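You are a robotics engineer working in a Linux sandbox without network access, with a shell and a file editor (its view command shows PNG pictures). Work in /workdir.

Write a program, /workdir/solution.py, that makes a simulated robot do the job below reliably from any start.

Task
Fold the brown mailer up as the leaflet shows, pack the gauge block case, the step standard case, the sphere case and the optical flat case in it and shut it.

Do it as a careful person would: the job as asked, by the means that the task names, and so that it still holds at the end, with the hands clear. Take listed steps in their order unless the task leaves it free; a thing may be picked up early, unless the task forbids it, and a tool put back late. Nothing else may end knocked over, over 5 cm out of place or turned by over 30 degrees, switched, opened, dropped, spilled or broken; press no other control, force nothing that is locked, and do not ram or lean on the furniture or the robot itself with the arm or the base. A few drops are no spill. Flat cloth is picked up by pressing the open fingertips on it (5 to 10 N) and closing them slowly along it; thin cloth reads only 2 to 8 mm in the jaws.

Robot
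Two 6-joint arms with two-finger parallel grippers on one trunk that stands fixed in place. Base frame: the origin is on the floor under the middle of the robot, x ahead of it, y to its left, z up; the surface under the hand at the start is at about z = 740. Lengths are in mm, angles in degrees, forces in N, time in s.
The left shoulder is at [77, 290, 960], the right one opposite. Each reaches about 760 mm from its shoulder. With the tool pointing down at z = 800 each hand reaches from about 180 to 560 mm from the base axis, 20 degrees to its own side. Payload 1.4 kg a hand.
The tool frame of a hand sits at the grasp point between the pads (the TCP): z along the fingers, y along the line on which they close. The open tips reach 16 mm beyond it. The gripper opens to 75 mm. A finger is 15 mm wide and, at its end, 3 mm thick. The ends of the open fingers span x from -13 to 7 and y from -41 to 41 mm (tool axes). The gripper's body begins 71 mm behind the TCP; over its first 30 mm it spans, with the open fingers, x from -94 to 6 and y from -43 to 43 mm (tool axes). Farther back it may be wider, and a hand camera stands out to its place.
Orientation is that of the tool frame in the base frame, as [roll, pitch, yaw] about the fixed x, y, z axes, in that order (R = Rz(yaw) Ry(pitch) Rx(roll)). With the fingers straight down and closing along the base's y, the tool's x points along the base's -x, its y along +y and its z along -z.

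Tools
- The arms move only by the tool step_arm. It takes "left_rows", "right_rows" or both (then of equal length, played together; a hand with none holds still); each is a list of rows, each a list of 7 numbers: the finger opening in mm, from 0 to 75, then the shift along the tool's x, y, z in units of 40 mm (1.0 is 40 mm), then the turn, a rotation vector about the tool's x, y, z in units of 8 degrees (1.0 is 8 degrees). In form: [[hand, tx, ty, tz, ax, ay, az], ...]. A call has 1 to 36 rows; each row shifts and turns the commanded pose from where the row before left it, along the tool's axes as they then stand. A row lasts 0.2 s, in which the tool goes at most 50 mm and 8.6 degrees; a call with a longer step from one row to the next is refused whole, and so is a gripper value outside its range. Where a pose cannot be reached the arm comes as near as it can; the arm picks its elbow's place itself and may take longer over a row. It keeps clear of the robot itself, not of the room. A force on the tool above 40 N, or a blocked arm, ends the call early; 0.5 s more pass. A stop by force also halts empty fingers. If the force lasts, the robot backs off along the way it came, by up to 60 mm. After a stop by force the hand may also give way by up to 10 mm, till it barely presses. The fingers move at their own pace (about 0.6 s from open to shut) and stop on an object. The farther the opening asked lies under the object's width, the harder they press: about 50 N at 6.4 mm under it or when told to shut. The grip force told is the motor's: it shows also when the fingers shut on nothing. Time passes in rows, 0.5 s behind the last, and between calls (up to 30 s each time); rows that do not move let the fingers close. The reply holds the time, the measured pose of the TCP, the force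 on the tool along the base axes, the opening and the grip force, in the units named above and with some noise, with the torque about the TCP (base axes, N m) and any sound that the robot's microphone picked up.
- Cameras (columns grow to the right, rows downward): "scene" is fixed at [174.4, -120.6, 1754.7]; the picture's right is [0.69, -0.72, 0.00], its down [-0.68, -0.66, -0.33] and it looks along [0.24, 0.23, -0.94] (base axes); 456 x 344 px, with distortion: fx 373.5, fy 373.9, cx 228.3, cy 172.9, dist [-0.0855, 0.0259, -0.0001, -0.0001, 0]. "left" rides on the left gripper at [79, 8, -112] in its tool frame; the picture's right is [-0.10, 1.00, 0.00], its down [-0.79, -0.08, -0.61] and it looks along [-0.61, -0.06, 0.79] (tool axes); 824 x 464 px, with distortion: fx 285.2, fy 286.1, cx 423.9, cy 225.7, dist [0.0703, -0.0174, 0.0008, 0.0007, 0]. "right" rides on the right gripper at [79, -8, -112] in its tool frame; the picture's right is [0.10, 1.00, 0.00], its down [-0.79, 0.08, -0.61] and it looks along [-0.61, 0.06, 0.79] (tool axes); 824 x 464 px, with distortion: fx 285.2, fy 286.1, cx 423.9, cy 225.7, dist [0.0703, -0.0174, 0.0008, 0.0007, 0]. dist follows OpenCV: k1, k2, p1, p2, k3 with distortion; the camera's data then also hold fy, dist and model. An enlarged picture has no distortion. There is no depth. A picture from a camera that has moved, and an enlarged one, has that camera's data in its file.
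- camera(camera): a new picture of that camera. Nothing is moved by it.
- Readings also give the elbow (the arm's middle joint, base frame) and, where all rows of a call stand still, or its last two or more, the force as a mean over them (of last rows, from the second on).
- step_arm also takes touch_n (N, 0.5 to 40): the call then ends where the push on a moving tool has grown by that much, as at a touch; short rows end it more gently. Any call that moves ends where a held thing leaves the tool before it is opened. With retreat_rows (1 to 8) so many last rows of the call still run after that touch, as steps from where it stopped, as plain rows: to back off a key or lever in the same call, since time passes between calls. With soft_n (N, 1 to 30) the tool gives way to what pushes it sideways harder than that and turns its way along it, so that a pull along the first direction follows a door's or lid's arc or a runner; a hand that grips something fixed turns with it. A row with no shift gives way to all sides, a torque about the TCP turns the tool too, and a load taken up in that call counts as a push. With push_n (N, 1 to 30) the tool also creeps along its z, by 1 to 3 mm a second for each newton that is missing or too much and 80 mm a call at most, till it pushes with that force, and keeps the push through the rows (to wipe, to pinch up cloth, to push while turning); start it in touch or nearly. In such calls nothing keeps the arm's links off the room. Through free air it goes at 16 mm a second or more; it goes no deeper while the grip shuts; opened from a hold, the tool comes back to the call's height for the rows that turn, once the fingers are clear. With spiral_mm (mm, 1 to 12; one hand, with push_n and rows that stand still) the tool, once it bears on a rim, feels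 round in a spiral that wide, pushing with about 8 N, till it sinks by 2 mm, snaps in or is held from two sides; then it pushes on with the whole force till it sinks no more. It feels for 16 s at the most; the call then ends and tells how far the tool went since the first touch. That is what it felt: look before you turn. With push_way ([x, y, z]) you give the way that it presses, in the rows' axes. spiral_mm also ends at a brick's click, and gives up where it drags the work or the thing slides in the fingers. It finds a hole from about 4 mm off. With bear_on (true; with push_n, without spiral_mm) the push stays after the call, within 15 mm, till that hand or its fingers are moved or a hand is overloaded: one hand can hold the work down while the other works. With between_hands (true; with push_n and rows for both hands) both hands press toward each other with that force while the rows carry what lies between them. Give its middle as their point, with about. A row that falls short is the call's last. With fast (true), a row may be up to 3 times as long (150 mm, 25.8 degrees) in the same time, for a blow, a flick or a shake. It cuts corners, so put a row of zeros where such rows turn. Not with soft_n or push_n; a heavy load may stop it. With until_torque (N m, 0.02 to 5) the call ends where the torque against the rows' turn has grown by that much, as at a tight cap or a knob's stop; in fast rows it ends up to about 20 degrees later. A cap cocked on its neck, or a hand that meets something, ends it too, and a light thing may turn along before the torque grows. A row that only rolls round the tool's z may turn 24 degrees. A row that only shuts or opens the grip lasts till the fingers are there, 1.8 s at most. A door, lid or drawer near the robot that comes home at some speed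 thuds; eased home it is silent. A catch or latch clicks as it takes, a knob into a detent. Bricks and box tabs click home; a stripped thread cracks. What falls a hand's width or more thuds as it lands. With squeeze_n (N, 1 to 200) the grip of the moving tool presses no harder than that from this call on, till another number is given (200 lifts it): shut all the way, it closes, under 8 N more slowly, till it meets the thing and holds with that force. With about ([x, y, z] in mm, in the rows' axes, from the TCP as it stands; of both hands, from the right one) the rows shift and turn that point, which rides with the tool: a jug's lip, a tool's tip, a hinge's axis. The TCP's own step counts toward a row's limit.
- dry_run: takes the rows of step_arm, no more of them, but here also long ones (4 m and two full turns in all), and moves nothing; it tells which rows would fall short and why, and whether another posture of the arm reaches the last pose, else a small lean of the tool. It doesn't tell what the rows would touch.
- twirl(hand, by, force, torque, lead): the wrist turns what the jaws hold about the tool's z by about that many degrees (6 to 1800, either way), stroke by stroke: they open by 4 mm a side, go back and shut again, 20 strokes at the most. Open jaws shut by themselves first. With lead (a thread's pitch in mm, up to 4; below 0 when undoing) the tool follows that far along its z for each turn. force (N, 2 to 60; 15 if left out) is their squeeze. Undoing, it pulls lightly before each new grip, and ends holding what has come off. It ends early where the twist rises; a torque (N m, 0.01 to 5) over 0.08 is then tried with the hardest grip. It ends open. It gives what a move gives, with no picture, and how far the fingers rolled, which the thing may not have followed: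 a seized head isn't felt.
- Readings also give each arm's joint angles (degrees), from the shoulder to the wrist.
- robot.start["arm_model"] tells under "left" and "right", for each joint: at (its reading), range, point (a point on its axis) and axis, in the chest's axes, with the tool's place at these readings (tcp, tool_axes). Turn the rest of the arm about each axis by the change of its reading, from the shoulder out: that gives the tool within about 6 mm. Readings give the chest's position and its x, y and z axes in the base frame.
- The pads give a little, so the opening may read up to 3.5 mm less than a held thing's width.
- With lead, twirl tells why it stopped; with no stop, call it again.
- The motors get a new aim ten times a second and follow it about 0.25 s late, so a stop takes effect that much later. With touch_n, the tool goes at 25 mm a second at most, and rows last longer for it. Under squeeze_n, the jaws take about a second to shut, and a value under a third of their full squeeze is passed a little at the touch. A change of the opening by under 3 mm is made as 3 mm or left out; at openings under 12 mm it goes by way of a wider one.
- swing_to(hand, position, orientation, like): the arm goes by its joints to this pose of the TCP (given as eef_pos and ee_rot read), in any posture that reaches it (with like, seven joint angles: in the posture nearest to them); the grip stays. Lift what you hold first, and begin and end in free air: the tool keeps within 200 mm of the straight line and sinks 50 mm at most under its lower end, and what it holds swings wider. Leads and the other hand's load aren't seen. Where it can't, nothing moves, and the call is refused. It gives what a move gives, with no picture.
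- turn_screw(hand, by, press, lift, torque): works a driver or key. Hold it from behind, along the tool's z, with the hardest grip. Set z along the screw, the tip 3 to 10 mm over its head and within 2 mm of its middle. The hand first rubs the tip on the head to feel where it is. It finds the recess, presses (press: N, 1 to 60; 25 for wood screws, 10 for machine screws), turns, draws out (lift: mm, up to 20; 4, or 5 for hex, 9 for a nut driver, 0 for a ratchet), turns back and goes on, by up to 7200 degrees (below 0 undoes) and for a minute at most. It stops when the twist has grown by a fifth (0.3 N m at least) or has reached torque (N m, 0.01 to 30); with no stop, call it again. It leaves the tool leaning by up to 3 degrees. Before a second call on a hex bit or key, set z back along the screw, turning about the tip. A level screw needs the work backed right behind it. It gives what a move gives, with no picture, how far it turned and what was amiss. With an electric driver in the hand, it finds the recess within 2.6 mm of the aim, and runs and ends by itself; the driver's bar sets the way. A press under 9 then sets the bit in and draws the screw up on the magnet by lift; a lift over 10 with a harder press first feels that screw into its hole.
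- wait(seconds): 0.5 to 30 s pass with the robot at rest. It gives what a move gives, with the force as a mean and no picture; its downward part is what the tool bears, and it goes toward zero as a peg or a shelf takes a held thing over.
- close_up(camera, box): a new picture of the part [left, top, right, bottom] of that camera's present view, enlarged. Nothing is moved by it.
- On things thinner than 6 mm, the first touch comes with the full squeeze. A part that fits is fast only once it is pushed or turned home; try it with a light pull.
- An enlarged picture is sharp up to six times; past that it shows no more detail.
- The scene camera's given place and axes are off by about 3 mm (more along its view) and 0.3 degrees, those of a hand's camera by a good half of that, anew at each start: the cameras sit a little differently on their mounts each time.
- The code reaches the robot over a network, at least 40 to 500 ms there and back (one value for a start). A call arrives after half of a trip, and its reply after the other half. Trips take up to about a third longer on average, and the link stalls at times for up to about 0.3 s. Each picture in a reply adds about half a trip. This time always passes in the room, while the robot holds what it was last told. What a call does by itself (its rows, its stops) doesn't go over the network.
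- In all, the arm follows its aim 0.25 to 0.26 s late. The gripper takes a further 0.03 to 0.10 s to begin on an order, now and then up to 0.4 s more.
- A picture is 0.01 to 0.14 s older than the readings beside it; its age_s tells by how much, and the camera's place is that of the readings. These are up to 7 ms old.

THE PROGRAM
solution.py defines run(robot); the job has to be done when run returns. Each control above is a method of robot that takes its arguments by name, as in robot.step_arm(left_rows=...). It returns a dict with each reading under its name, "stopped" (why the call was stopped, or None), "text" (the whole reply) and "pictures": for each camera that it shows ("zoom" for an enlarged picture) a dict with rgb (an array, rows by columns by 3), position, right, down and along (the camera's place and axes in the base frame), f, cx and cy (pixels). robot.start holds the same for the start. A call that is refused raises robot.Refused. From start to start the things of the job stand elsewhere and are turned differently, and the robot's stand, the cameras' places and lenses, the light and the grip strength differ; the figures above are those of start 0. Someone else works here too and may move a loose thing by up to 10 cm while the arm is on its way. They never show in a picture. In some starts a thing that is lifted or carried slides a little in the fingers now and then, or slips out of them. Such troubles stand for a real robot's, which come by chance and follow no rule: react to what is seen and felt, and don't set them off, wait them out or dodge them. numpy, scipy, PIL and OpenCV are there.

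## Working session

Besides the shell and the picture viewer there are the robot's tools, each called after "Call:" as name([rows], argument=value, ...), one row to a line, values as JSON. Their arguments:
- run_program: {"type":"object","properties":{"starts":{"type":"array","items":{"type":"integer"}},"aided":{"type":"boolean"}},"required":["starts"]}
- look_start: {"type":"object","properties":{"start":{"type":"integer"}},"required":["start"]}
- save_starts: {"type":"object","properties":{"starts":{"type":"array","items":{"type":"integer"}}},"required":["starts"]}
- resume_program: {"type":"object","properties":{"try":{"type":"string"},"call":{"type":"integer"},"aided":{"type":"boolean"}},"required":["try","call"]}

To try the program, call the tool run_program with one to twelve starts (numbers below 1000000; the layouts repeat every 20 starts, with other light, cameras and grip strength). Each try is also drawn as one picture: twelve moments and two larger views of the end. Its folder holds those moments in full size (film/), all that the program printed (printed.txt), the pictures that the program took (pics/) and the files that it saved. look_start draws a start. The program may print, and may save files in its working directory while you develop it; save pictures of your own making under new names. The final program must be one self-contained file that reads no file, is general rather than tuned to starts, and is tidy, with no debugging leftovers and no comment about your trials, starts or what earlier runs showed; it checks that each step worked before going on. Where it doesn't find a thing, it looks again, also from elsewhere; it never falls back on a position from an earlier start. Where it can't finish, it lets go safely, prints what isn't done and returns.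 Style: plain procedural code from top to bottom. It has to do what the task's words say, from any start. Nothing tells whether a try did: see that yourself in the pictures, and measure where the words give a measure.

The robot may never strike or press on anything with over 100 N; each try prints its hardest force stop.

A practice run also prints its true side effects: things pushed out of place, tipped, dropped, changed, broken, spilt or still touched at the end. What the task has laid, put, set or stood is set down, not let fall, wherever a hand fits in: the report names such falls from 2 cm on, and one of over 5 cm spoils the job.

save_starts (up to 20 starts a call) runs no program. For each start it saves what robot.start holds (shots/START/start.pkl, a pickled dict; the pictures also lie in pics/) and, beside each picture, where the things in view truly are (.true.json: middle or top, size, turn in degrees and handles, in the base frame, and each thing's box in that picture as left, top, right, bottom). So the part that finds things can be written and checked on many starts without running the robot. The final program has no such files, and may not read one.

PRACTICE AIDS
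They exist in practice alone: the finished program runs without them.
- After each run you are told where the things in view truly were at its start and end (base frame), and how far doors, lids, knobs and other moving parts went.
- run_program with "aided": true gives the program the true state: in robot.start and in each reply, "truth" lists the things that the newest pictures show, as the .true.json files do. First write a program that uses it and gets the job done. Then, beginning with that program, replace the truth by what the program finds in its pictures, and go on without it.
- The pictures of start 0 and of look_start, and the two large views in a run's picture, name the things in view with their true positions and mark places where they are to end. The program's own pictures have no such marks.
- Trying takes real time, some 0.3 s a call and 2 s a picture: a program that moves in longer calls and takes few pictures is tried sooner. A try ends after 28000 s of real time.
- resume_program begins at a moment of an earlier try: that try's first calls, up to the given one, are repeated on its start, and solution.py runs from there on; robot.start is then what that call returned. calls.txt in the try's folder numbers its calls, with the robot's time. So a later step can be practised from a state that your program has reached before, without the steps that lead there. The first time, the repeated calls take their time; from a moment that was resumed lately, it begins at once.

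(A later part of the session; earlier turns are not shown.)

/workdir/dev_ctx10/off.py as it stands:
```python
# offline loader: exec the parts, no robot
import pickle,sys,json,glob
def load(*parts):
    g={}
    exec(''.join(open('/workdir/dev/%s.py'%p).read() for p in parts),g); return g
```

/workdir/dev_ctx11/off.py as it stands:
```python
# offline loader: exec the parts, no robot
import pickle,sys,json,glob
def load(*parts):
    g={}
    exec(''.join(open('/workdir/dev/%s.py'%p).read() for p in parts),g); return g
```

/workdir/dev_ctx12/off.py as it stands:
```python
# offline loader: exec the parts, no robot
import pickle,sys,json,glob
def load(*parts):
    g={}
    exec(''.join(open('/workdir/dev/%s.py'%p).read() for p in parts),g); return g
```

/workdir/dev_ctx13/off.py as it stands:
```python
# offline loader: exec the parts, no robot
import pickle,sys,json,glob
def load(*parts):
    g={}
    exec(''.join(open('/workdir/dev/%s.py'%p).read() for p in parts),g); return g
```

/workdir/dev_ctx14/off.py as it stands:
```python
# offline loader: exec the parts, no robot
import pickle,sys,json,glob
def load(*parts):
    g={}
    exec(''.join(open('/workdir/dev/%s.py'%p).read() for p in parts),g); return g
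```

```bash
cd /workdir && cat dev/p3.py dev/p7.py
```

```text
# ---------------------------------------------------------------- finding the cases

CASE_WIDTH = 36.0
CASES = {   # in the order of packing: the size, the hand that packs it, its place in the mailer and the tool's pitch there
    'step standard case': SimpleNamespace(length=50.0, height=18.0, hand='left', u=25, v=27, pitch=40),
    'sphere case': SimpleNamespace(length=36.0, height=24.0, hand='right', u=25, v=-33, pitch=40),
    'gauge block case': SimpleNamespace(length=58.0, height=20.0, hand='left', u=-17, v=27, pitch=20),
    'optical flat case': SimpleNamespace(length=42.0, height=18.0, hand='right', u=-17, v=-36, pitch=20)}
CELL = 5.0
MAP_X, MAP_Y = np.meshgrid(np.arange(100, 850, CELL), np.arange(-700, 700, CELL), indexing='ij')


def case_corners(name):
    """The frame of a case lies under its middle, with y along its length."""
    case = CASES[name]
    return np.array([(x * CASE_WIDTH / 2, y * case.length / 2, z) for z in (0, case.height) for x in (-1, 1) for y in (-1, 1)])


def like_turns(name):
    """The turns after which a case looks the same."""
    return (0, 90, 180, 270) if CASES[name].length == CASE_WIDTH else (0, 180)


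def case_colours(view, name):
    """Where a view shows the colour of a case, and where it shows the white of a label."""
    warm, green, light = view.warm, view.green, view.light
    white = (warm > 0.09) & (warm < 0.47) & (np.abs(green) < 0.15) & (light > 0.25)
    own = {'gauge block case': (green < -0.15) & (warm > -0.2), 'step standard case': (warm < -0.38) & (green < 0.25),
           'sphere case': green > 0.2 - 0.1 * np.minimum(warm, 0), 'optical flat case': white}[name]
    return own & (light > 0.1), white


def fit_case(view, name, pose_at, starts, steps):
    """Lays a case's outline on its colour, from each of the starts. Gives its pose and how well it fits, up to 1."""
    own, white = case_colours(view, name)
    corners, inward = case_corners(name), invert(view.C)
    middle = carry(inward @ pose_at(starts[0]), corners.mean(0))
    zoom, centre = middle[2] / view.picture['f'] * 1.4, to_pixels(view.picture, middle)
    grid = (np.stack(np.meshgrid(np.arange(200), np.arange(200)), -1) - 100) / zoom + centre
    inside = ((grid > 0) & (grid < own.shape[::-1])).all(-1)
    own, white, other, ground = [sample(mask.astype(np.float32), grid) * inside for mask in (
        own, white, ~own & ~white & (view.light > 0), view.card | (view.warm < 0.09) & (np.abs(view.green) < 0.14) & (view.light > 0.3))]

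    def cover(x, points):
        mask = np.zeros((200, 200), np.uint8)
        fill_hull(mask, (to_pixels(view.picture, carry(inward @ pose_at(x), points)) - centre) * zoom + 100)
        return mask

    evidence, label = own - other, corners[4:] * (0.55, 0.55, 1)
    x, _ = max((climb(lambda x: cv2.mean(evidence * cover(x, corners) + (white - 1) * cover(x, label))[0], x, steps, 4)
                for x in starts), key=lambda found: found[1])
    body = cover(x, corners)
    around = cv2.dilate(body, np.ones((17, 17), np.uint8)) - cv2.dilate(body, np.ones((5, 5), np.uint8))
    filled = cv2.morphologyEx(np.maximum(own, white), cv2.MORPH_CLOSE, np.ones((7, 7), np.uint8))
    light = sample(view.light, grid)
    ink, paper = np.percentile(light[cover(x, label) > 0], (10, 80)) if cover(x, label).any() and around.any() else (0, 0)
    if paper == 0:
        return pose_at(x), 0
    return pose_at(x), min(cv2.mean(filled, body)[0], cv2.mean(own, body)[0] / 0.4, cv2.mean(white, cover(x, label))[0] ** 2,
                           cv2.mean(ground, around)[0] + 0.3, 1 - cv2.mean(own, around)[0], 4.5 * (1 - ink / paper),
                           paper / max(np.percentile(light[around > 0], 70), 0.1) - 0.42)


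def spot_case(view, name):
    """The poses at which a view may show a case, each with how well it fits."""
    own = cv2.morphologyEx(case_colours(view, name)[0].astype(np.uint8), cv2.MORPH_OPEN, np.ones((3, 3), np.uint8))
    _, _, stats, centres = cv2.connectedComponentsWithStats(cv2.morphologyEx(own, cv2.MORPH_CLOSE, np.ones((5, 5), np.uint8)))
    found, picture = [], view.picture
    lens = np.array([[picture['f'], 0, picture['cx']], [0, picture['fy'], picture['cy']], [0, 0, 1]])
    for area, centre in zip(stats[1:, 4], centres[1:]):
        ray = view.C[:3, :3] @ np.r_[cv2.undistortPoints(centre[None], lens, np.array(picture['dist'], float)).ravel(), 1]
        depth = (TABLE + CASES[name].height / 2 - view.C[2, 3]) / min(ray[2], -0.01)
        x, y, _ = view.C[:3, 3] + depth * ray
        if 150 < x < 800 and abs(y) < 600 and unit(ray)[2] < -0.5 and 400 < area * (depth / picture['f']) ** 2 < 6000:
            found.append(fit_case(view, name, lambda p: on_table(*p), [(x, y, yaw) for yaw in (0, 45, 90, 135)], (4, 4, 12)))
    return found


def bare_table(view):
    """The cells of the map that a view shows as bare table top."""
    X = carry(invert(view.C), np.stack([MAP_X, MAP_Y, np.full_like(MAP_X, TABLE)], -1))
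    pixels = to_pixels(view.picture, X)
    contrast = cv2.morphologyEx(np.log(view.light + 0.05), cv2.MORPH_GRADIENT, np.ones((5, 5)))
    table = (view.warm > -0.2) & (view.warm < 0.08) & (np.abs(view.green) < 0.08) & (view.light > 0.55) & (contrast < 0.12)
    inside = (np.hypot(X[..., 0], X[..., 1]) < 1.7 * X[..., 2]) & ((pixels > 0) & (pixels < table.shape[::-1])).all(-1)
    return inside & (sample(table.astype(np.float32), pixels) > 0.5)


# ---------------------------------------------------------------- the job

def fetch_blank():
    clear_the_way()
    bring_to(WALL_PLACES['back'][0])
    find_blank(known=True)


STEPS = [
    ('finding the mailer', find_blank),
    ('bringing the mailer into reach', fetch_blank),
    ('making room', make_room),
    ('the back wall', raise_wall, 'back'),
    ('the front wall', raise_wall, 'front'),
    ('the ears', fold_ears),
    ('the right side wall', fold_side, 'right'),
    ('the left side wall', fold_side, 'left'),
    *[('packing the ' + name, pack_case, name) for name in CASES],
    ('the wings', fold_wings),
    ('the tuck flap', fold_tuck),
    ('shutting the lid', shut_lid)]


def begin(robot):
    job.robot, job.reply = robot, robot.start
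    job.arms = {hand: make_arm(robot.start, hand) for hand in HANDS}
    job.angles, job.tints, job.cases, job.packed, job.mistaken, job.locked = {}, {}, {}, {}, {}, {}
    job.barred, job.heard = [], ''


def let_go():
    """Sets down what a hand still holds, opens both hands and raises them."""
    for hand, arm in job.arms.items():
        arm.load, arm.q, arm.aim = np.zeros(6), joints_now(hand), where(hand)
        if arm.grip == 0 and holds_case(hand):
            move({hand: shifted(arm.aim, (TABLE + 8 - carry(arm.aim, TIP)[2]) * UP)}, step=8, touch_n=8)
        set_grip(hand, 75, squeeze_n=200)
        lift(hand, by=max(0, TABLE + 200 - arm.aim[2, 3]))


def run(robot):
    begin(robot)
    for number, (_, step, *arguments) in enumerate(STEPS):
        try:
            step(*arguments)
        except Exception as trouble:
            print(f'Stopped: {trouble}. Not done:', ', '.join(name for name, *_ in STEPS[number:]))
            let_go()
            return
    print('The mailer is folded, packed and shut.')
```

```bash
cd /workdir && cat dev/p4.py
```

```text
# ---------------------------------------------------------------- working on the mailer

TIP, HEEL = (0, 0, 16), (5, 0, 16)
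# Where the mailer has to lie for the arms to start a wall and to swing it over, and for all the rest.
WALL_PLACES = {'back': [on_table(345, -22, 2)] * 2, 'front': [on_table(440, -40, -1), on_table(432, -48, 8)]}
BOX_PLACE = on_table(408, 0, 0)


def cs(degrees):
    return np.cos(np.radians(degrees)), np.sin(np.radians(degrees))


def angle_of(crease):
    return job.angles.get(crease, 0.0)


def at(hand, place, yaw=0, pitch=0, roll=0, point=TIP, force=None):
    """A stop in the mailer's frame. It is told as for the left hand, and mirrored for the right one."""
    s = SIGN[hand]
    mirror = np.array([1.0, s, 1.0])
    T = job.M @ tool_at(place * mirror, attitude(s * yaw, pitch, s * roll), point * mirror)
    return T if force is None else (T, job.M[:3, :3] @ (force * mirror), point * mirror)


def shifted(T, by):
    return pose(T[:3, 3] + by, T[:3, :3])


def ready(hand):
    return at(hand, (-40, 200, 130), -70, 20)


def lookout(hand):
    return tool_at([job.M[0, 3] - 30, job.M[1, 3] + SIGN[hand] * 215, TABLE + 205], attitude(-15 * SIGN[hand], 5))


def lift(*hands, by=100):
    """Takes the load off the hands and raises them."""
    aims = {hand: job.arms[hand].aim for hand in hands}
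    move({hand: [T, shifted(T, by * UP)] for hand, T in aims.items()})


def withdraw(hand, opening, by):
    """Opens a hand and draws it back along its fingers."""
    set_grip(hand, opening, squeeze_n=200)
    T = job.arms[hand].aim
    move({hand: [T, shifted(T, -by * T[:3, 2])]})


def survey(*loose, hands=HANDS):
    """Looks at the mailer from the sides, and fits its pose and its creases. The loose ones were just worked on."""
    for attempt, offset in enumerate(((0, 0, 0), (-30, 0, 15), (20, 0, 30))):
        travel({hand: shifted(lookout(hand), offset) for hand in hands})
        for hand in hands:
            job.arms[hand].grip = 0
        move({hand: [job.arms[hand].aim] * 3 for hand in hands})
        views, expected = [look(hand) for hand in hands], (job.M, job.angles)
        fit_mailer(views, loose)
        if disagreement(views) > 0.06:
            job.M, job.angles = expected
            search_mailer(views, 120, 40)
            fit_mailer(views, loose if attempt == 0 else tuple(dict.fromkeys([*loose, *job.angles])))
        if disagreement(views) < 0.06 + 0.02 * attempt:
            return views
        job.M, job.angles = expected
    raise Unfinished('the mailer was lost from sight, or is out of shape')


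def miss_of(hand, stop):
    T, _, point = stop
    return carry(T, point) - carry(where(hand), point)


def bear(hand, stop):
    """Makes a hand the one that holds the mailer, at this stop. Tells whether it has stayed there."""
    job.hold = stop
    for _ in range(3):
        if np.linalg.norm(miss_of(hand, stop)) > 14 or move({hand: stop}, step=12):
            break
    return np.linalg.norm(miss_of(hand, stop)) < 9


def hold(hand, u, v, yaw=-80, pitch=25, roll=0, force=20, brace=0):
    """Pins the card to the table with the fingertips."""
    move({hand: [at(hand, (u, v, w), yaw, pitch, roll, HEEL) for w in (100, 30, 14)]})
    settle(hand, within=2)
    move({hand: [at(hand, (u, v, 3), yaw, pitch, roll, HEEL, (0, 0, -f)) for f in (0, 2)]}, step=3)
    bear(hand, at(hand, (u, v, 3), yaw, pitch, roll, HEEL, (0, -brace, -force)))


def work(hand, way, step=8, **options):
    """Moves one hand while the other holds the mailer. Card that slips in the fingers ends the call and takes the load
    off both hands: then the hold is renewed and the hand goes on."""
    for _ in range(5):
        if move({hand: way}, step, **options):
            return
        if 'left the tool' not in job.reply['stopped'] or job.hold and not bear(OTHER[hand], job.hold):
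            break
    raise Upset


def hold_floor(hand, force, brace=0):
    job.arms[hand].grip = 0
    hold(hand, -14, 33, 0, 27, -15, force, brace)


def grip_wall(hand):
    """Holds the box by one of its side walls, leaning clear of the tuck flap once that is folded."""
    def spot(w, force=None):
        return at(hand, (-27, 85, w), 0, 35 if angle_of('tuck') < 20 else 43, 0, HEEL, force)

    job.arms[hand].grip = 36
    move({hand: [spot(130), spot(75), spot(42)]})
    set_grip(hand, 0, squeeze_n=200)
    bear(hand, spot(42, (0, 0, -12)))


def let_go_wall(hand):
    move({hand: job.arms[hand].aim})
    set_grip(hand, 36)
    lift(hand)


def drag(goal, force):
    """Slides the mailer toward a pose on the table, with the fingertips on its flat side flaps."""
    ways = {}
    for hand in HANDS:
        seats = [(u, v, yaw, at(hand, (u, v, 3), yaw, 22, 0, HEEL)) for u in (0, 12)
                 for v, yaw in ((180, -110), (180, -90), (178, -60), (172, -30))]
        room, u, v, yaw = max((min(ease(hand, T), ease(hand, goal @ invert(job.M) @ T)) - u / 3 - 3 * (yaw < -90), u, v, yaw)
                              for u, v, yaw, T in seats)
        if room > 0 and flap_end(hand)[0] > 190:
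            job.arms[hand].grip = 70
            hold(hand, u, v, yaw, 22, force=10)
            stops = [blend(job.M, goal, s) @ invert(job.M) @ job.hold[0] for s in (0, 0.25, 0.5, 0.75, 1, 1, 1)]
            pull = force * unit((stops[-1] - stops[0])[:3, 3] + 1e-6) + SIGN[hand] * job.M[:3, 1] / 2
            ways[hand] = [(T, pull - 10 * UP, HEEL) for T in stops] + [(stops[-1], -10 * UP, HEEL)]
    if ways:
        move(ways, step=15)
        job.M = blend(job.M, goal, 0.9)
        lift(*ways)


def shove(goal):
    """Slides the box to a pose on the table, by its right wall."""
    grip_wall('right')
    move({'right': [blend(job.M, goal, s) @ invert(job.M) @ job.hold[0] for s in (0, 0.5, 1, 1)]}, step=15)
    job.M = goal
    let_go_wall('right')


def bring_to(goal, slack=0):
    """Slides the mailer to where the arms can work on it."""
    for attempt in range(6):
        far, turned = apart(job.M, goal)
        if far < 9 + attempt + slack and turned < 2.5 + (attempt + slack) / 4:
            return
        if 'right outer' in job.locked:
            shove(goal)
        else:
            drag(blend(job.M, goal, 1 + min(0.12, 10 / far)), 3 + max(attempt - 1, 0))
        survey()
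    if apart(job.M, goal)[0] > 25 + slack:
        raise Unfinished('the mailer does not slide')


def pry(hand, u, edge, crease, angles, pitch=0, firm=5, bending=1):
    """Pushes the outer pad against the card's edge and lifts it by friction, round a crease that runs along u."""
    def spot(v, w, force=None, roll=-10):
        return at(hand, (u, v, w), 0, pitch * (1 + min(w, 40) / 50), roll, (pitch / 5, 37.5, 16), force)

    job.arms[hand].grip = 75
    move({hand: [spot(edge + 12, 120), spot(edge + 8, 45), spot(edge + 8, 45)]})
    if not glance(hand):
        return False
    move({hand: [spot(edge + 7, 25), spot(edge + 7, 10)]})
    settle(hand)
    move({hand: [spot(edge + 7, 0), spot(edge + 7, 0, (0, 0, -4))]}, step=3)
    way = [spot(edge, 0, (0, -f, -4)) for f in (2, 4, 6, 8, 8, 8)]
    for angle in angles:
        (c, s), push = cs(angle), np.interp(angle, (15, 40), (firm, 5))
        way.append(spot(crease + (edge - crease) * c, (edge - crease) * s,
                        (0, -push * c - bending * s, bending * c - push * s), np.interp(angle, (55, 80), (-10, -25))))
    move({hand: way})
    job.robot.wait(seconds=5)
    return True


# ---------------------------------------------------------------- the front and the back wall

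def on_ear(wall, angle, ear, slant, camera, press=None, off=0):
    """The stop at which the left fingers lie in the plane of a wall's left ear, slanted toward the wall's crease.
    The camera is on the crease's side (1) or on the far side (-1)."""
    out, (c, s) = PANELS[wall][2][0], cs(slant)
    x, z = camera * np.array([-out * c, s, 0]), np.array([-out * s, -c, 0])
    radius = 35 if slant * camera > 0 else 25
    frame = job.M @ panel_frames({wall: angle, f'left {wall} ear': ear})[f'left {wall} ear']
    T = frame @ tool_at((out * (54 + radius), 110 + off, THICK / 2), np.c_[x, np.cross(z, x), z])
    return T if press is None else (T, -press * UP, carry(invert(T) @ job.M, (out * 50, 80, 0)))


def beside(T, v, w):
    return shifted(T, job.M[:3, :3] @ (0, v, w))


def grip_ear(way):
    """Slips the open fingers over an ear along a way and takes it by its faces. Tells whether it is in the jaws."""
    job.arms['left'].grip = 36
    move({'left': [blend(beside(way[0], 5, 60), ready('left'), 0.25), way[0]]})
    settle('left')
    move({'left': [*way[1:], way[-1]]}, step=10)
    set_grip('left', 0, squeeze_n=200)
    return job.reply['left_opening'] > 1.2


def let_go_ear():
    T = job.arms['left'].aim
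    move({'left': T})
    set_grip('left', 30)
    move({'left': [beside(T, 40, 8), blend(beside(T, 60, 70), ready('left'), 0.25), ready('left')]})


def start_wall(wall):
    """Pries the left ear of a flat wall up, and lifts the wall by it so far that it stays off the table."""
    out, ear = PANELS[wall][2][0], f'left {wall} ear'
    low, swung = ((0, 1), 54) if wall == 'back' else ((30, -1), 62)
    job.arms['right'].grip = 0
    hold('right', out * 77, 70)
    if angle_of(ear) < 14:
        if not pry('left', out * 77, 134, 85, (5, 10, 15, 22, 30, 40, 50, 55)):
            lift(*HANDS)
            return
        move({'left': at('left', (out * 77, 150, 60), 0, 0, -10, (0, 37.5, 16))})
    gripped = grip_ear([beside(on_ear(wall, 0, 52, *low), v, w) for v, w in ((23, 32), (23, -3), (6, -3), (0, 1))])
    lift('right')
    travel({'right': ready('right')})
    if gripped:
        move({'left': [on_ear(wall, angle, 52, *low, 5) for angle in (0, 10, 20, 30, 40, 50, swung, swung)]})
        job.robot.wait(seconds=10)
        move({'left': [on_ear(wall, angle, 42, *low, 3) for angle in (45, 35, 30)]})
        job.angles.update({wall: 28, ear: 30})
    let_go_ear()


def swing_wall(wall):
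    """Takes a wall by its left ear and folds it far over, so that it springs back to upright."""
    ear, rest = f'left {wall} ear', angle_of(wall)
    bent = 35 if rest < 45 else angle_of(ear)

    def swing(*angles):
        move({'left': [on_ear(wall, angle, np.interp(angle, (rest, 90, 150), (bent, 0, -14)), 28, 1,
                              np.interp(angle, (21, 150), (5, 8))) for angle in angles]})

    travel({hand: ready(hand) for hand in HANDS})
    if grip_ear([on_ear(wall, rest, bent, 28, 1, off=off) for off in (42, 0)]):
        swing(rest, *[angle for angle in (45, 70) if angle > rest], 90, 110, 130, 143, 143)
        job.robot.wait(seconds=10)
        swing(130, 110, 100, 92)
        job.angles.update({wall: 76, ear: 0})
    let_go_ear()


def raise_wall(wall):
    for _ in range(7):
        if angle_of(wall) > 66:
            return
        started = angle_of(wall) > 14
        bring_to(WALL_PLACES[wall][int(started)])
        (swing_wall if started else start_wall)(wall)
        survey(wall, f'left {wall} ear')
    raise Unfinished(f'the {wall} wall does not stand')


# ---------------------------------------------------------------- the ears

def behind_ear(hand, wall, ear, push=True):
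    """The stop at which the fingertips bear on the outer face of an ear."""
    out = PANELS[wall][2][0]
    frame = panel_frames({wall: 82, f'left {wall} ear': ear})[f'left {wall} ear']
    radius, height, pitch, roll = [np.interp(ear, (0, 45, 90, 160), values) for values in
                                   ((40, 38, 35, 34), (31, 26, 18, 14), (52, 49, 46, 45), (18, 22, 22, 22))]
    force = frame[:3, 2] * (0.4 + ear / 200) if push else None
    return at(hand, carry(frame, (out * (54 + height), 85 + radius, -3.5)), -90, pitch, out * roll, TIP, force)


def fold_ear(hand, wall):
    job.arms[hand].grip = 0
    first = shifted(behind_ear(hand, wall, 0, False), job.M[:3, 0] * PANELS[wall][2][0] * 23)
    side = job.M[:3, 1] * SIGN[hand]
    move({hand: [blend(shifted(first, 50 * side + 70 * UP), ready(hand), 0.25), shifted(first, 30 * side + 8 * UP), first]})
    move({hand: [behind_ear(hand, wall, ear) for ear in (0, 22, 45, 67, 90, 110, 130, 155, 155)]}, step=15)
    job.robot.wait(seconds=10)
    move({hand: [behind_ear(hand, wall, ear, ear > 120) for ear in (150, 130, 110, 90, 70)]}, step=20)
    move({hand: shifted(job.arms[hand].aim, 50 * side + 70 * UP)})
    job.angles[f'{hand} {wall} ear'] = 88


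def nudge_front(hand):
    """Pushes the front wall upright from outside."""
    def spot(u, w, force=None):
        return at(hand, (u, 65, w), -60, 35, 5, TIP, force)

    job.arms[hand].grip = 0
    move({hand: [spot(-95, 110), spot(-90, 38)]})
    move({hand: [spot(-70, 38, (0.5, 0, 0)), spot(-61, 38, (1.5, 0, 0)), spot(-61, 38, (1.5, 0, 0))]}, step=10)
    move({hand: [spot(-90, 38), spot(-95, 110)]})


def nudge_back(hand):
    """Pulls the back wall upright by the lid's far end."""
    def spot(u, v, w=183):
        return at(hand, (u, v, w), -90, 55)

    lean = 54 + 185 / np.tan(np.radians(angle_of('back')))
    job.arms[hand].grip = 75
    move({hand: [spot(lean - 20, 170, 200), spot(lean, 110), spot(lean, 50)]})
    move({hand: [spot(-15, 50), spot(-15, 50)]}, step=20)
    move({hand: [spot(62, 50), spot(62, 110), spot(30, 170, 200)]})


def ears_out(hand):
    """The walls whose ear on a hand's side is plainly not folded in."""
    return [wall for wall in ('front', 'back') if angle_of(f'{hand} {wall} ear') + 2 * job.doubt.get(f'{hand} {wall} ear', 0) < 68]


def fold_ears():
    for hand in HANDS:
        for _ in range(3):
            walls = ears_out(hand)
            if walls:
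                bring_to(BOX_PLACE)
                hold_floor(OTHER[hand], 14)
                travel({hand: ready(hand)})
                for wall in walls:
                    fold_ear(hand, wall)
                lift(OTHER[hand])
                survey('front', 'back', *[f'{hand} {wall} ear' for wall in walls])
        if ears_out(hand):
            raise Unfinished(f'an ear on the {hand} does not stay in')


def square_walls(hand):
    """Sets the front and the back wall upright where they lean, so that the ears lie low enough for the side flaps."""
    for _ in range(3):
        leaning = [nudge for wall, nudge in (('back', nudge_back), ('front', nudge_front)) if angle_of(wall) < 79.5]
        if not leaning:
            return
        hold_floor(OTHER[hand], 14)
        for nudge_wall in leaning:
            travel({hand: ready(hand)})
            nudge_wall(hand)
        lift(OTHER[hand])
        survey('front', 'back')


# ---------------------------------------------------------------- the side walls

LOCKED_SIDE = {'front ear': 90, 'back ear': 90, 'outer': 90, 'top': 82, 'inner': 98}


def by_side(hand, v, w, roll, inward=0, down=0, finger=1, u=-18):
    """The stop at which the outer fingertip (1), the inner one (-1) or the point between them works on a side flap."""
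    return at(hand, (u, v, w), 0, 26, roll, (4, finger * job.arms[hand].grip / 2, 16), (0, -inward, -down))


def round_side(hand, angle, radius, roll, along=0, finger=0):
    c, s = cs(angle)
    return by_side(hand, 88.2 + radius * c, 1.5 + radius * s, roll, along * s, -along * c, finger, -22)


def side_creases(hand):
    return [f'{hand} {crease}' for crease in ('outer', 'top', 'inner')]


def pinches(hand):
    return 1.2 < job.reply[hand + '_opening'] < 6


def flap_end(hand):
    """How far out and how high the end of a side flap lies."""
    _, v, w = carry(panel_frames(job.angles)[hand + ' inner'], (0, SIGN[hand] * 208, 0))
    return abs(v), w


def catch_side(hand):
    """Pries a side flap up if it lies flat, slips a finger under it and pinches its end. Tells whether it is caught."""
    arm, flat = job.arms[hand], flap_end(hand)[1] < 14
    if flat:
        if not pry(hand, -8, 208, 150, (5, 10, 15, 22, 30, 40, 50, 60, 70, 80, 80), 15, 7.5, 2):
            return False
        move({hand: [by_side(hand, *s, u=-12) for s in ((170, 76, -25), (215, 58, -30), (230, 25, -40))]}, step=20)
    T, force, point = job.hold
    bear(OTHER[hand], (T, 0.8 * force, point))
    arm.grip = 50
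    move({hand: [by_side(hand, 228, w, -58, u=-22) for w in ((8,) if flat else (120, 8))]})
    settle(hand)
    move({hand: by_side(hand, 185, 7, -58, u=-22)}, step=8)
    move({hand: [round_side(hand, angle, 98, roll, 0, 1) for angle, roll in ((12, -56), (26, -52))]}, step=12)
    for arm.grip in (14, 7, 0):
        work(hand, [round_side(hand, 30, 96, -52)] * 3, 12, squeeze_n=200)
    return pinches(hand)


def crease_outer(hand):
    """Creases the outer wall by the pinched end of its flap."""
    work(hand, [round_side(hand, angle, 96, angle - 90, 2.5) for angle in (42, 60, 75, 85, 85)], 12)
    job.robot.wait(seconds=5)
    work(hand, [round_side(hand, angle, 96, angle - 87, along) for angle, along in ((65, 1.5), (50, 0), (50, 0))], 12)
    set_grip(hand, 75)
    job.angles[hand + ' outer'] = 48


def crease_top(hand):
    """Takes the flap by its root and creases the wall's top. Tells whether the flap stayed in the fingers."""
    arm, outer = job.arms[hand], angle_of(hand + ' outer')
    move({hand: round_side(hand, outer, 55, outer - 84)}, step=12)
    settle(hand)
    arm.grip = 0
    work(hand, [round_side(hand, outer, 55, outer - 84)] * 5, squeeze_n=200)
    if not pinches(hand):
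        return False
    work(hand, [round_side(hand, 52, 55, -15, 1), round_side(hand, 50, 56, 0)], squeeze_n=25)
    work(hand, [round_side(hand, *s) for s in ((40, 57, 3, -1), (20, 58, 8, -3))])
    work(hand, [by_side(hand, *s, 0, 7, 0, -22) for s in ((146, 5, 12), (146.5, 4, 22), (146.5, 4, 22))], squeeze_n=200)
    job.robot.wait(seconds=10)
    creased, arm.grip = pinches(hand), 25
    work(hand, [by_side(hand, *s, finger=0) for s in ((145.5, 6, 15), (140, 40, 5), (135, 115, 0))], 15)
    job.angles.update(zip(side_creases(hand), (20, 60, 5)))
    return creased


def crease_side(hand):
    """Creases a side flap so that it will roll into a square wall. Tells whether that worked."""
    outer = angle_of(hand + ' outer')
    if outer > 32:
        job.arms[hand].grip = 75
        move({hand: [shifted(round_side(hand, outer, 140, outer - 84)[0], w * UP) for w in (40, 0)]})
    elif catch_side(hand):
        crease_outer(hand)
    else:
        return False
    return crease_top(hand)


def roll_side(hand):
    """The inner finger pushes the flap in and the outer one slips under the wall and stands it up. Together they roll the
    flap over the ears into the box. Tells whether the fingers got down."""
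    arm = job.arms[hand]
    below_end = flap_end(hand)[1] - 8 - angle_of(hand + ' inner') / 5
    height = np.clip(max(below_end, 18 + 58 * cs(angle_of(hand + ' outer'))[1]), 58, 75)
    arm.grip = height
    move({hand: [by_side(hand, *s, -1) for s in ((178, 110, -40, 0, 0), (162, height, -54, 0, 0), (120, height, -54, 1, 0),
                                                 (90, height + 3, -54, 1.5, 0.5))]}, step=15)
    for v, w, roll, arm.grip, inward, down in (
            (116, 26, -53, 61, 2, 0.5), (103, 39, -45, 49, 2.5, 0.5), (89.7, 46, -40, 35, 2.5, 1),
            (89.7, 37, -36, 31, 2.5, 3), (89.7, 28, -20, 28, 2.5, 5), (89.7, 16, 0, 25, 2.5, 5)):
        work(hand, by_side(hand, v, w, roll, inward, down))
        if apart(where(hand), arm.aim)[0] > 19:
            return False
    return True


def straddle_side(hand):
    """Lowers the open fingers over a wall that is rolled already. Tells whether they got down."""
    job.arms[hand].grip = 36
    move({hand: [by_side(hand, 84.8, w, 0, finger=0) for w in (130, 75)]})
    work(hand, [by_side(hand, 84.8, 15, 0, finger=0)] * 2)
    return apart(where(hand), job.arms[hand].aim)[0] < 19


def lock_side(hand):
    """Pinches a rolled wall flat and presses its tabs into their slots, till they click."""
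    def pinch(down, squeeze):
        work(hand, [by_side(hand, 84.8, 15, 0, 0, down, 0)] * 5, squeeze_n=squeeze)

    arm = job.arms[hand]
    for squeeze, down in ((10, 20), (12, 24), (14, 28)):
        arm.grip = 0
        pinch(0, 200)
        if not 6 < job.reply[hand + '_opening'] < 14:
            return
        for step in ((-7, 200), (0, 200), (0, squeeze)):
            pinch(*step)
        if job.reply[hand + '_gripper_force'] > 24:
            for arm.grip in (16, job.reply[hand + '_opening'] - 1):
                pinch(0, squeeze)
        pinch(down, squeeze)
        pinch(0, squeeze)
        if job.heard.count('click') >= 2:
            return


def fold_side(hand):
    creases, job.heard, creased = side_creases(hand), '', False
    for attempt in range(7):
        bring_to(BOX_PLACE, 12 if attempt or job.locked else 0)
        square_walls(hand)
        hold_floor(OTHER[hand], 20, 3.5)
        with suppress(Upset):
            rolled = angle_of(creases[0]) > 80
            creased = rolled or creased and angle_of(creases[1]) + angle_of(creases[2]) > 40 or crease_side(hand)
            if creased and (straddle_side if rolled else roll_side)(hand):
                job.angles.update(zip(creases, (90, 82, 98)))
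                lock_side(hand)
        withdraw(hand, np.clip(job.reply[hand + '_opening'] + 17, 30, 75), 62)
        lift(hand, by=50)
        lift(OTHER[hand])
        if 'click' in job.heard:
            job.angles.update(front=88, back=88)
            survey('back', creases[0])
            if angle_of(creases[0]) > 80:
                job.locked.update({f'{hand} {name}': angle for name, angle in LOCKED_SIDE.items()})
                return
        else:
            survey(*creases, 'front', 'back')
    raise Unfinished(f'the {hand} side wall did not lock')
```

```bash
cd /workdir && cat dev/p5.py
```

```text
# ---------------------------------------------------------------- the map of the table

def cells_within(points):
    mask = np.zeros(MAP_X.shape, np.uint8)
    fill_hull(mask, (np.asarray(points)[:, 1::-1] - (MAP_Y[0, 0], MAP_X[0, 0])) / CELL)
    return mask


def grown(mask, by):
    return cv2.dilate(mask, cv2.getStructuringElement(cv2.MORPH_ELLIPSE, (2 * int(by / CELL) + 1,) * 2))


def case_cells(name):
    return cells_within(carry(job.cases[name], case_corners(name)))


def mailer_cells(M):
    points = placed(frames_of(M, job.angles), OUTLINE, OUTLINE_OWNER)
    return np.max([cells_within(points[OUTLINE_OWNER == k]) for k in range(len(NAMES))], 0)


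def turned_like(name, T, other):
    """Of the poses that look like T, the one that is turned most like the other."""
    return min((T @ turn_about_up(yaw) for yaw in like_turns(name)), key=lambda like: apart(like, other)[1])


def best_spot(views, name):
    """The pose of a case that the views bear out best, or None."""
    found = [(T, fit) for view in views for T, fit in spot_case(view, name)
             if fit > 0.6 and all(apart(T, wrong)[0] > 20 for wrong in job.mistaken.get(name, []))]
    support = [sum(fit - 0.55 for other, fit in found if apart(other, T)[0] < 15) + own / 2 for T, own in found]
    if not found or max(support) <= 0.48:
        return None
    near = [(T, fit) for T, fit in found if apart(T, found[np.argmax(support)][0])[0] < 15]
    return max(near, key=lambda spot: spot[1] - 0.02 * np.mean([apart(turned_like(name, T, spot[0]), spot[0])[1] for T, _ in near]))[0]


def view_table():
    """Looks the table over from both sides: finds the cases, and maps where it is bare and where other things stand."""
    views = []
    for hand in HANDS:
        job.arms[hand].grip = 0
    for x, y, pitch in ((290, 240, -3), (400, 350, 10), (470, 190, 15)):
        travel({hand: [pose([x, SIGN[hand] * y, 985], attitude(0, pitch))] * 2 for hand in HANDS})
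        views += [look(hand) for hand in HANDS]
    job.cases = {name: T for name in CASES if name not in job.packed and (T := best_spot(views, name)) is not None}
    bare = np.any([bare_table(view) for view in views], 0).astype(np.uint8)
    bare = cv2.morphologyEx(bare, cv2.MORPH_OPEN, np.ones((3, 3)))
    top = cells_within(np.c_[MAP_X[bare > 0], MAP_Y[bare > 0]])
    job.free = top & (bare | grown(np.max([mailer_cells(job.M), *map(case_cells, job.cases)], 0), 20))
    things = cv2.morphologyEx(top & ~job.free & 1, cv2.MORPH_OPEN, np.ones((5, 5)))
    job.edge = np.median([MAP_Y[row, top[row] > 0].max() for row in range(len(top)) if top[row].any()])
    job.clearance = cv2.distanceTransform(1 - things, cv2.DIST_L2, 5) * CELL


def find_case(name):
    """Looks for a case all over the table, if need be from other places."""
    view_table()
    for x, y, yaw in ((330, 330, -40), (460, 220, 0), (330, 120, 30), (260, 290, -90)):
        for hand in HANDS:
            if name not in job.cases:
                travel({hand: [pose([x, SIGN[hand] * y, 990], attitude(SIGN[hand] * yaw, 10))] * 2})
                T = best_spot([look(hand)], name)
                travel({hand: parked(hand)})
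                if T is not None:
                    job.cases[name] = T
    if name not in job.cases:
        if not job.mistaken.pop(name, None):
            raise Unfinished(f'the {name} was not found')
        find_case(name)


# ---------------------------------------------------------------- handling the cases

HAND_RIM = np.array([(x, s * y, z) for s in (1, 0, -1) for x, y, z in
                     ((0, 42, 16), (-50, 50, -35), (-94, 54, -62), (-44, 54, -62), (6, 54, -62), (50, 12, -118), (98, 22, -105))])


def grip_on_case(yaw, pitch):
    """The tool's pose in a case's frame. The flattest grip is for a far case, and takes it by its near end."""
    return turn_about_up(yaw) @ tool_at((2 - pitch / 5 - 9 * (pitch > 42), 0, 6), attitude(0, pitch), HEEL)


def width_across(name, yaw):
    return CASE_WIDTH if yaw % 180 else CASES[name].length


def finger_room(name, T, yaw):
    """How far the open fingertips stay from the other cases."""
    spread = min(width_across(name, yaw) + 18, 75) / 2 + 4
    tips = carry(T @ turn_about_up(yaw), [(x, y, 0) for x in (-20, 0, 15) for y in (-spread, spread)])
    gaps = [np.linalg.norm(np.maximum(np.abs(carry(invert(place), tips)[:, :2]) - case_corners(other)[-1, :2], 0), axis=1).min()
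            for other, place in job.cases.items() if other != name]
    return min(gaps, default=100)


def hand_room(T):
    """How far a hand stays from the other things on the table, from the standing parts of the mailer and from the room's
    wall behind the table's left edge."""
    points = carry(T, HAND_RIM)
    cells = (points[points[:, 2] < TABLE + 110, 1::-1] - (MAP_Y[0, 0], MAP_X[0, 0])) / CELL
    card = placed(frames_of(job.M, job.angles), OUTLINE, OUTLINE_OWNER)
    gaps = np.linalg.norm(card[card[:, 2] > TABLE + 20, None, :2] - points[:, :2], axis=2)
    to_wall = job.edge + 25 - max(points[:, 1].max(), carry(T, (-44, 0, -165))[1] + 70)
    return min(sample(job.clearance, cells[None]).min(), gaps.min(initial=100), to_wall + 2 * min(to_wall - 5, 0))


def strain(name, place, hand, yaw, pitch):
    """How badly a grip suits a case at a place: zero where the arm reaches it easily and the hand is clear of all."""
    T = place @ grip_on_case(yaw, pitch)
    reach = min(ease(hand, T), ease(hand, shifted(T, 100 * UP)))
    return (max(18 - reach, 0) + max(-3 * reach, 0) + 3 * max(6 - finger_room(name, place, yaw), 0)
            + max(25 - hand_room(T), 0) + 100 * any(np.less(apart(T, barred), (30, 20)).all() for barred in job.barred))


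def grasp_case(name, hand, T, width):
    """Lowers the fingers round a case, to the tool pose T, and shuts them. Tells whether they hold it."""
    job.arms[hand].grip = opening = min(width + 18, 75)
    move({hand: [shifted(T, height * UP) for height in (45, 25)]})
    settle(hand)
    move({hand: [T, T]}, step=6)
    settle(hand, within=2)
    if apart(where(hand), T)[0] > 12:
        job.barred = [*job.barred[-2:], T]
    else:
        set_grip(hand, 0, squeeze_n=35)
        if width - 5 < job.reply[hand + '_opening'] < width + 3:
            return True
        set_grip(hand, opening, squeeze_n=200)
    del job.cases[name]
    return False


def pick_case(name, hand, yaw, pitch):
    """Takes a case after a last look at it. Gives the tool's pose in the case's frame, or None if it has to be tried anew."""
    grip, start = grip_on_case(yaw, pitch), job.cases.pop(name)
    job.arms[hand].grip, high = 75, shifted(start @ grip, 170 * UP)
    travel({hand: [high, *[shifted(start @ grip, 90 * UP)] * 2]})
    T, fit = fit_case(look(hand), name, lambda x: moved(start, x), [(0, 0, turned) for turned in (0, 25, -25, 90)], (4, 4, 8))
    if fit > 0.6:
        job.cases[name] = T = turned_like(name, T, start)
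        if np.less(apart(T, start), (25, 40)).all() and grasp_case(name, hand, T @ grip, width_across(name, yaw)):
            return invert(T) @ where(hand)
    else:
        job.mistaken[name] = [*job.mistaken.get(name, [])[-1:], start]
    travel({hand: high})
    return None


def holds_case(hand):
    return job.reply[hand + '_opening'] > CASE_WIDTH - 6


def carry_case(hand, stops):
    """Takes the case in a hand through the stops. Tells whether it stayed in the fingers."""
    for stop in stops:
        if not move({hand: stop}, step=20) and holds_case(hand):
            move({hand: stop}, step=20)
        if not holds_case(hand):
            set_grip(hand, 75, squeeze_n=200)
            lift(hand, by=max(0, TABLE + 170 - job.arms[hand].aim[2, 3]))
            return False
    return True


def put_case(name, hand, grip, goal, height):
    """Carries a case at a height to the goal and sets it down. Tells whether it got there in the fingers."""
    there, width = goal @ grip, job.reply[hand + '_opening']
    if not carry_case(hand, [[shifted(there, height * UP)] * 2]):
        return False
    view, now = look(hand), where(hand)
    T, fit = fit_case(view, name, lambda x: nudge(now, np.array([x[0], 0, x[1], 0, 0, 0])) @ invert(grip), [(0, 0)], (3, 3))
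    if fit > 0.5 or fit > 0.3 and apart(T, now @ invert(grip))[0] < 10:
        there = goal @ invert(T) @ now
    move({hand: shifted(there, min(height, 70) * UP)})
    settle(hand)
    move({hand: shifted(there, 10 * UP)}, step=10)
    settle(hand, within=1.5)
    move({hand: [there, (there, -3 * UP, TIP), (there, -3 * UP, TIP)]}, step=4)
    seated = holds_case(hand) and apart(where(hand), there)[0] < 14
    move({hand: (there, -1.5 * UP, TIP)})
    set_grip(hand, min(width + 8, 75), squeeze_n=200)
    move({hand: shifted(there, 40 * UP)}, step=10)
    move({hand: shifted(there, 110 * UP)})
    job.cases[name] = goal
    return seated


# ---------------------------------------------------------------- making room

def sliding_area():
    """The cells that the mailer and the hand on it pass over on the way to the first work place."""
    return grown(np.max([mailer_cells(blend(job.M, WALL_PLACES['back'][0], s)) for s in np.linspace(0, 1.1, 8)], 0), 20)


def folding_area():
    """The cells that the mailer covers while it is folded, and those that the hands come low over."""
    parts = [cells_within(carry(BOX_PLACE, [(u, v, 0) for u in us for v in (-half, half)]))
             for us, half in (((-220, 105), 350), ((-220, 400), 180))]
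    return np.max([*parts, *[grown(mailer_cells(place), 20) for place in WALL_PLACES['front']]], 0)


def packing_grips(name):
    return [(CASES[name].hand, yaw, CASES[name].pitch) for yaw in like_turns(name)]


def free_places(name, area):
    """The places outside the area that have room for a case and the fingers, the handiest first."""
    case, free = CASES[name], job.free.copy()
    for other in job.cases:
        if other != name:
            free &= 1 - grown(case_cells(other), 5)
    size = np.array([CASE_WIDTH, case.length]) / 2
    fits = [cv2.erode(mask, np.ones(2 * np.ceil((size + margin) / CELL).astype(int) + 1, np.uint8), borderValue=0)
            for mask, margin in ((free, (5, 15)), (1 - area, (0, 0)))]
    places = np.c_[MAP_X[fits[0] & fits[1] > 0], MAP_Y[fits[0] & fits[1] > 0]]
    handy, picked = np.array([530, SIGN[case.hand] * 200]), []
    for place in places[np.argsort(np.linalg.norm((places - handy) * (1.5, 1), axis=1))]:
        if len(picked) < 25 and all(np.abs(place - other).max() > 12 for other in picked):
            picked.append(place)
    return [on_table(*place, 0) for place in picked]


def plan_move(name, area):
    """How to move a case out of an area: the strain, the grip and the goal. At the goal it can be taken for packing."""
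    grips = [(hand, yaw, pitch) for hand in HANDS for yaw in (0, 90, 180, 270) for pitch in (-12, 0, 12, 25, 38, 45)
             if SIGN[hand] * job.cases[name][1, 3] > -80]
    picks = sorted((strain(name, job.cases[name], *grip) + 2 * bool(grip[1] % 180) + {-12: 3, 45: 15}.get(grip[2], 0), grip)
                   for grip in grips)[:6]
    best = (np.inf, None, None)
    for rank, goal in enumerate(free_places(name, area)):
        cost = rank / 5 + strain(name, goal, *packing_grips(name)[0])
        for effort, (hand, yaw, pitch) in picks:
            for turned in {-yaw, -yaw + 90, -yaw - 90} if yaw % 180 else {-yaw}:
                if cost + effort < best[0] and turned % 360 in like_turns(name):
                    place = goal @ turn_about_up(turned)
                    total = cost + effort + strain(name, place, hand, yaw, pitch)
                    if total < best[0]:
                        best = (total, (hand, yaw, pitch), place)
    return best


def move_case(name, areas):
    """Takes a case out of the first of the areas, or where that is too hard, out of the next."""
    for _ in range(7):
        if name not in job.cases:
            find_case(name)
        plans = [plan_move(name, area) for area in areas]
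        _, (effort, grip, goal) = min(enumerate(plans), key=lambda plan: plan[1][0] + 12 * plan[0])
        if effort > 95:
            raise Unfinished(f'there is no room for the {name} to wait')
        hand, held = grip[0], pick_case(name, *grip)
        if held is not None:
            if carry_case(hand, [shifted(job.arms[hand].aim, 36 * UP)]) and put_case(name, hand, held, goal, 36):
                return
            del job.cases[name]
    raise Unfinished(f'the {name} could not be moved aside')


def lies_in(name, area):
    if name not in job.cases:
        find_case(name)
    return (case_cells(name) & area).any()


def clear_the_way():
    """Moves the cases that lie where the mailer has to slide."""
    view_table()
    area = sliding_area()
    for name in CASES:
        if lies_in(name, area):
            move_case(name, [area | folding_area(), area])
    survey()


def make_room():
    """Moves the cases out of the way of the folding, to where they can be taken for packing."""
    view_table()
    area = folding_area() | grown(mailer_cells(job.M), 10)
    for name in CASES:
        if lies_in(name, area) or min(strain(name, job.cases[name], *grip) for grip in packing_grips(name)) > 5:
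            move_case(name, [area])
    survey()


# ---------------------------------------------------------------- packing

def seat_of(name):
    return job.M @ pose((CASES[name].u, CASES[name].v, THICK))


def in_box(T):
    u, v, _ = carry(invert(job.M), T[:3, 3])
    return abs(u) < 45 and abs(v) < 70


def put_in_box(name, hand, yaw, held):
    """Carries a case round the lid's wing and over the side wall, and sets it down in its seat."""
    def over(u, v, w):
        return job.M @ pose((u, v, w)) @ turn_about_up(-yaw) @ held

    case, side = CASES[name], SIGN[hand] * 215
    u, v, _ = carry(invert(job.M), job.cases[name][:3, 3])
    if not carry_case(hand, [[shifted(job.arms[hand].aim, 36 * UP), over(u, max(v, side, key=abs), 36), over(case.u - 15, side, 36)]]):
        return False
    if not glance(OTHER[hand]):
        survey(hands=(OTHER[hand],))
    return (carry_case(hand, [[over(case.u - 15, side, 60), over(case.u - 15, side * 0.75, 80), over(case.u - 15, case.v, 80)]])
            and put_case(name, hand, held, seat_of(name) @ turn_about_up(-yaw), 77))


def pack_case(name):
    for _ in range(9):
        bring_to(BOX_PLACE, 12)
        if name not in job.cases:
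            find_case(name)
        if in_box(job.cases[name]):
            job.packed[name] = invert(job.M) @ job.cases.pop(name)
            return
        effort, (hand, yaw, pitch) = min((strain(name, job.cases[name], *grip), grip) for grip in packing_grips(name))
        if effort > 15:
            move_case(name, [grown(mailer_cells(job.M), 90)])
        else:
            held = pick_case(name, hand, yaw, pitch)
            if held is not None and not put_in_box(name, hand, yaw, held):
                del job.cases[name]
        survey()
    raise Unfinished(f'the {name} could not be packed')
```

```bash
cd /workdir && cat /tmp/seat.py | head -20; for s in 49:433 53:407 52:739; do echo == $s; grep -n -B7 -A4 "^STOPPED ${s#*:} " runs/089_start${s%:*}/log.txt | cut -c1-190; done
```

```text
import sys; sys.path.insert(0,'/workdir/dev')
from off import *
import json,os
G=load('p1','p2'); globals().update(G)
from PIL import Image
def get(run,hand,lo,hi):
    L=[l for l in pickle.load(open('/workdir/runs/%s/views.pkl'%run,'rb')) if l['camera']==hand and l['tag']=='calibrate' and lo<l['count']<hi]
    raw=pickle.load(open('/workdir/runs/%s/raw.pkl'%run,'rb'))[0]
    J={f:json.load(open(f)) for f in glob.glob('/workdir/runs/%s/pics/*_%s.json'%(run,hand))}
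    V=[]
    for l in L:
        f=min(J,key=lambda f:np.linalg.norm(np.subtract(J[f]['position'],l['position']))+1e-4*abs(int(os.path.basename(f).split('_')[0])-l['count']))
        p=dict(J[f]); p['rgb']=np.array(Image.open(f[:-5]+'.png').convert('RGB'))
        r=[x for x in raw if x[0]<l['count']][-1][1]
        V.append(SimpleNamespace(picture=p,mount=invert(read_pose(r,hand))@camera_pose(p)))
    return V
if __name__=='__main__':
    ims=[]
    for a in sys.argv[1:]:
        run,hand=a.split(':')
== 49:433
280-#425 catch_side r(-13,-230,24) e(-1,-0,-1) F(0,0,-1) o75.0 g0 Rinn=18 Rtop=8
281-#426 catch_side l(-13,31,4) e(1,-2,1) F(2,-2,-16) o0.0 g41 
282-#427 catch_side r(-23,-227,7) e(-1,1,-1) F(1,1,-1) o49.9 g0 
283-#429 catch_side r(-23,-185,7) e(-1,-0,-0) F(0,0,1) o49.9 g0 
284-#430 catch_side r(-24,-179,42) e(-2,-2,-3) F(-1,0,2) o50.2 g0 Rinn=23 Rout=10 Rtop=13
285-#431 catch_side r(-23,-174,47) e(-1,-2,-2) F(1,0,0) o13.9 g0 Rinn=27 Rout=8 Rtop=16
286-#432 catch_side r(-24,-174,46) e(-2,-3,-4) F(0,2,0) o6.8 g3 
287:STOPPED 433 stopped in row 1 (left hand): the force on the tool passed its limit at 40 N (the readings are from after the stop); the commanded pose is now the measured one
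288-#433 catch_side r(-18,-181,44) e(0,0,0) F(-0,-1,0) o2.5 g47 M(412,-11,4,0 t2) Lout=2 Rinn=21 Rtop=11
289-#434 withdraw grip r 30.4 M(412,-11,2,0) Rout=3
290-#435 withdraw r(-50,-221,81) e(-4,3,1) F(0,0,1) o30.4 g0 back=80 M(410,-10,1,-2) Rinn=20
291-#436 lift r(-47,-222,132) e(-1,1,2) F(-1,0,2) o30.4 g0 
== 53:407
244-#400 catch_side r(-11,-229,26) e(1,1,1) F(-0,-0,-0) o75.0 g0 Rinn=12 Rtop=7
245-#401 catch_side l(-16,30,5) e(-0,-3,2) F(1,-4,-19) o0.0 g41 
246-#402 catch_side r(-23,-229,8) e(-1,-1,-0) F(0,0,-2) o49.9 g0 
247-#403 catch_side r(-21,-187,6) e(1,-2,-1) F(-0,-1,-1) o49.9 g0 
248-#404 catch_side r(-24,-179,40) e(-2,-3,-4) F(-0,0,2) o50.2 g0 Rinn=18 Rout=12 Rtop=14
249-#405 catch_side r(-22,-174,45) e(-0,-2,-4) F(0,0,0) o14.1 g0 Rinn=21 Rout=11 Rtop=16
250-#406 catch_side r(-22,-174,45) e(-0,-3,-4) F(-0,1,1) o6.6 g2 Rout=13
251:STOPPED 407 stopped in row 1 (left hand): the force on the tool passed its limit at 40 N (the readings are from after the stop); the commanded pose is now the measured one
252-#407 catch_side r(-17,-179,44) e(0,0,0) F(-0,1,0) o2.2 g52 M(425,-8,5,-1 t2) Lout=2 Rinn=17 Rout=9 Rtop=12
253-#408 withdraw grip r 30.1 M(424,-8,3,-1 t1) Rout=6
254-#409 withdraw r(-46,-219,83) e(-1,3,3) F(1,-1,1) o30.1 g0 M(424,-8,1,-2) Rinn=14 Rtop=10
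255-#410 lift r(-46,-220,132) e(-1,2,3) F(-0,0,1) o30.1 g0 
== 52:739
540-#732 crease_tuck grip r 2.2 
541-#733 crease_tuck r(39,1,167) e(2,1,-3) F(1,1,-3) o1.9 g50 lid=-4 tuck=85
542-#734 crease_tuck r(40,-1,166) e(3,-1,-1) F(1,0,-5) o13.3 g2 lid=-0 tuck=80
543-#735 crease_tuck r(39,-0,166) e(3,-0,5) F(1,2,-4) o21.1 g2 tuck=78
544-#736 crease_tuck r(39,1,166) e(2,1,5) F(1,1,-6) o21.1 g2 
545-#737 crease_tuck r(38,1,166) e(2,1,6) F(1,1,-6) o21.1 g3 
546-#738 crease_tuck r(40,-0,166) e(3,-0,10) F(1,1,-8) o24.8 g3 
547:STOPPED 739 stopped in row 2 (right hand): the arm was blocked (hand on something outside); the commanded pose is now the measured one
548-#739 crease_tuck r(36,5,168) e(0,0,0) F(1,-1,-0) o24.4 g0 lid=1 tuck=57
549-#740 withdraw grip r 40.3 tuck=51
550-#741 withdraw r(-7,-34,169) e(-2,3,-9) F(-1,-1,-0) o40.3 g0 lid=5
551-#742 lift l(-15,80,159) e(-2,4,-9) F(-0,-0,1) o0.0 g38 
```

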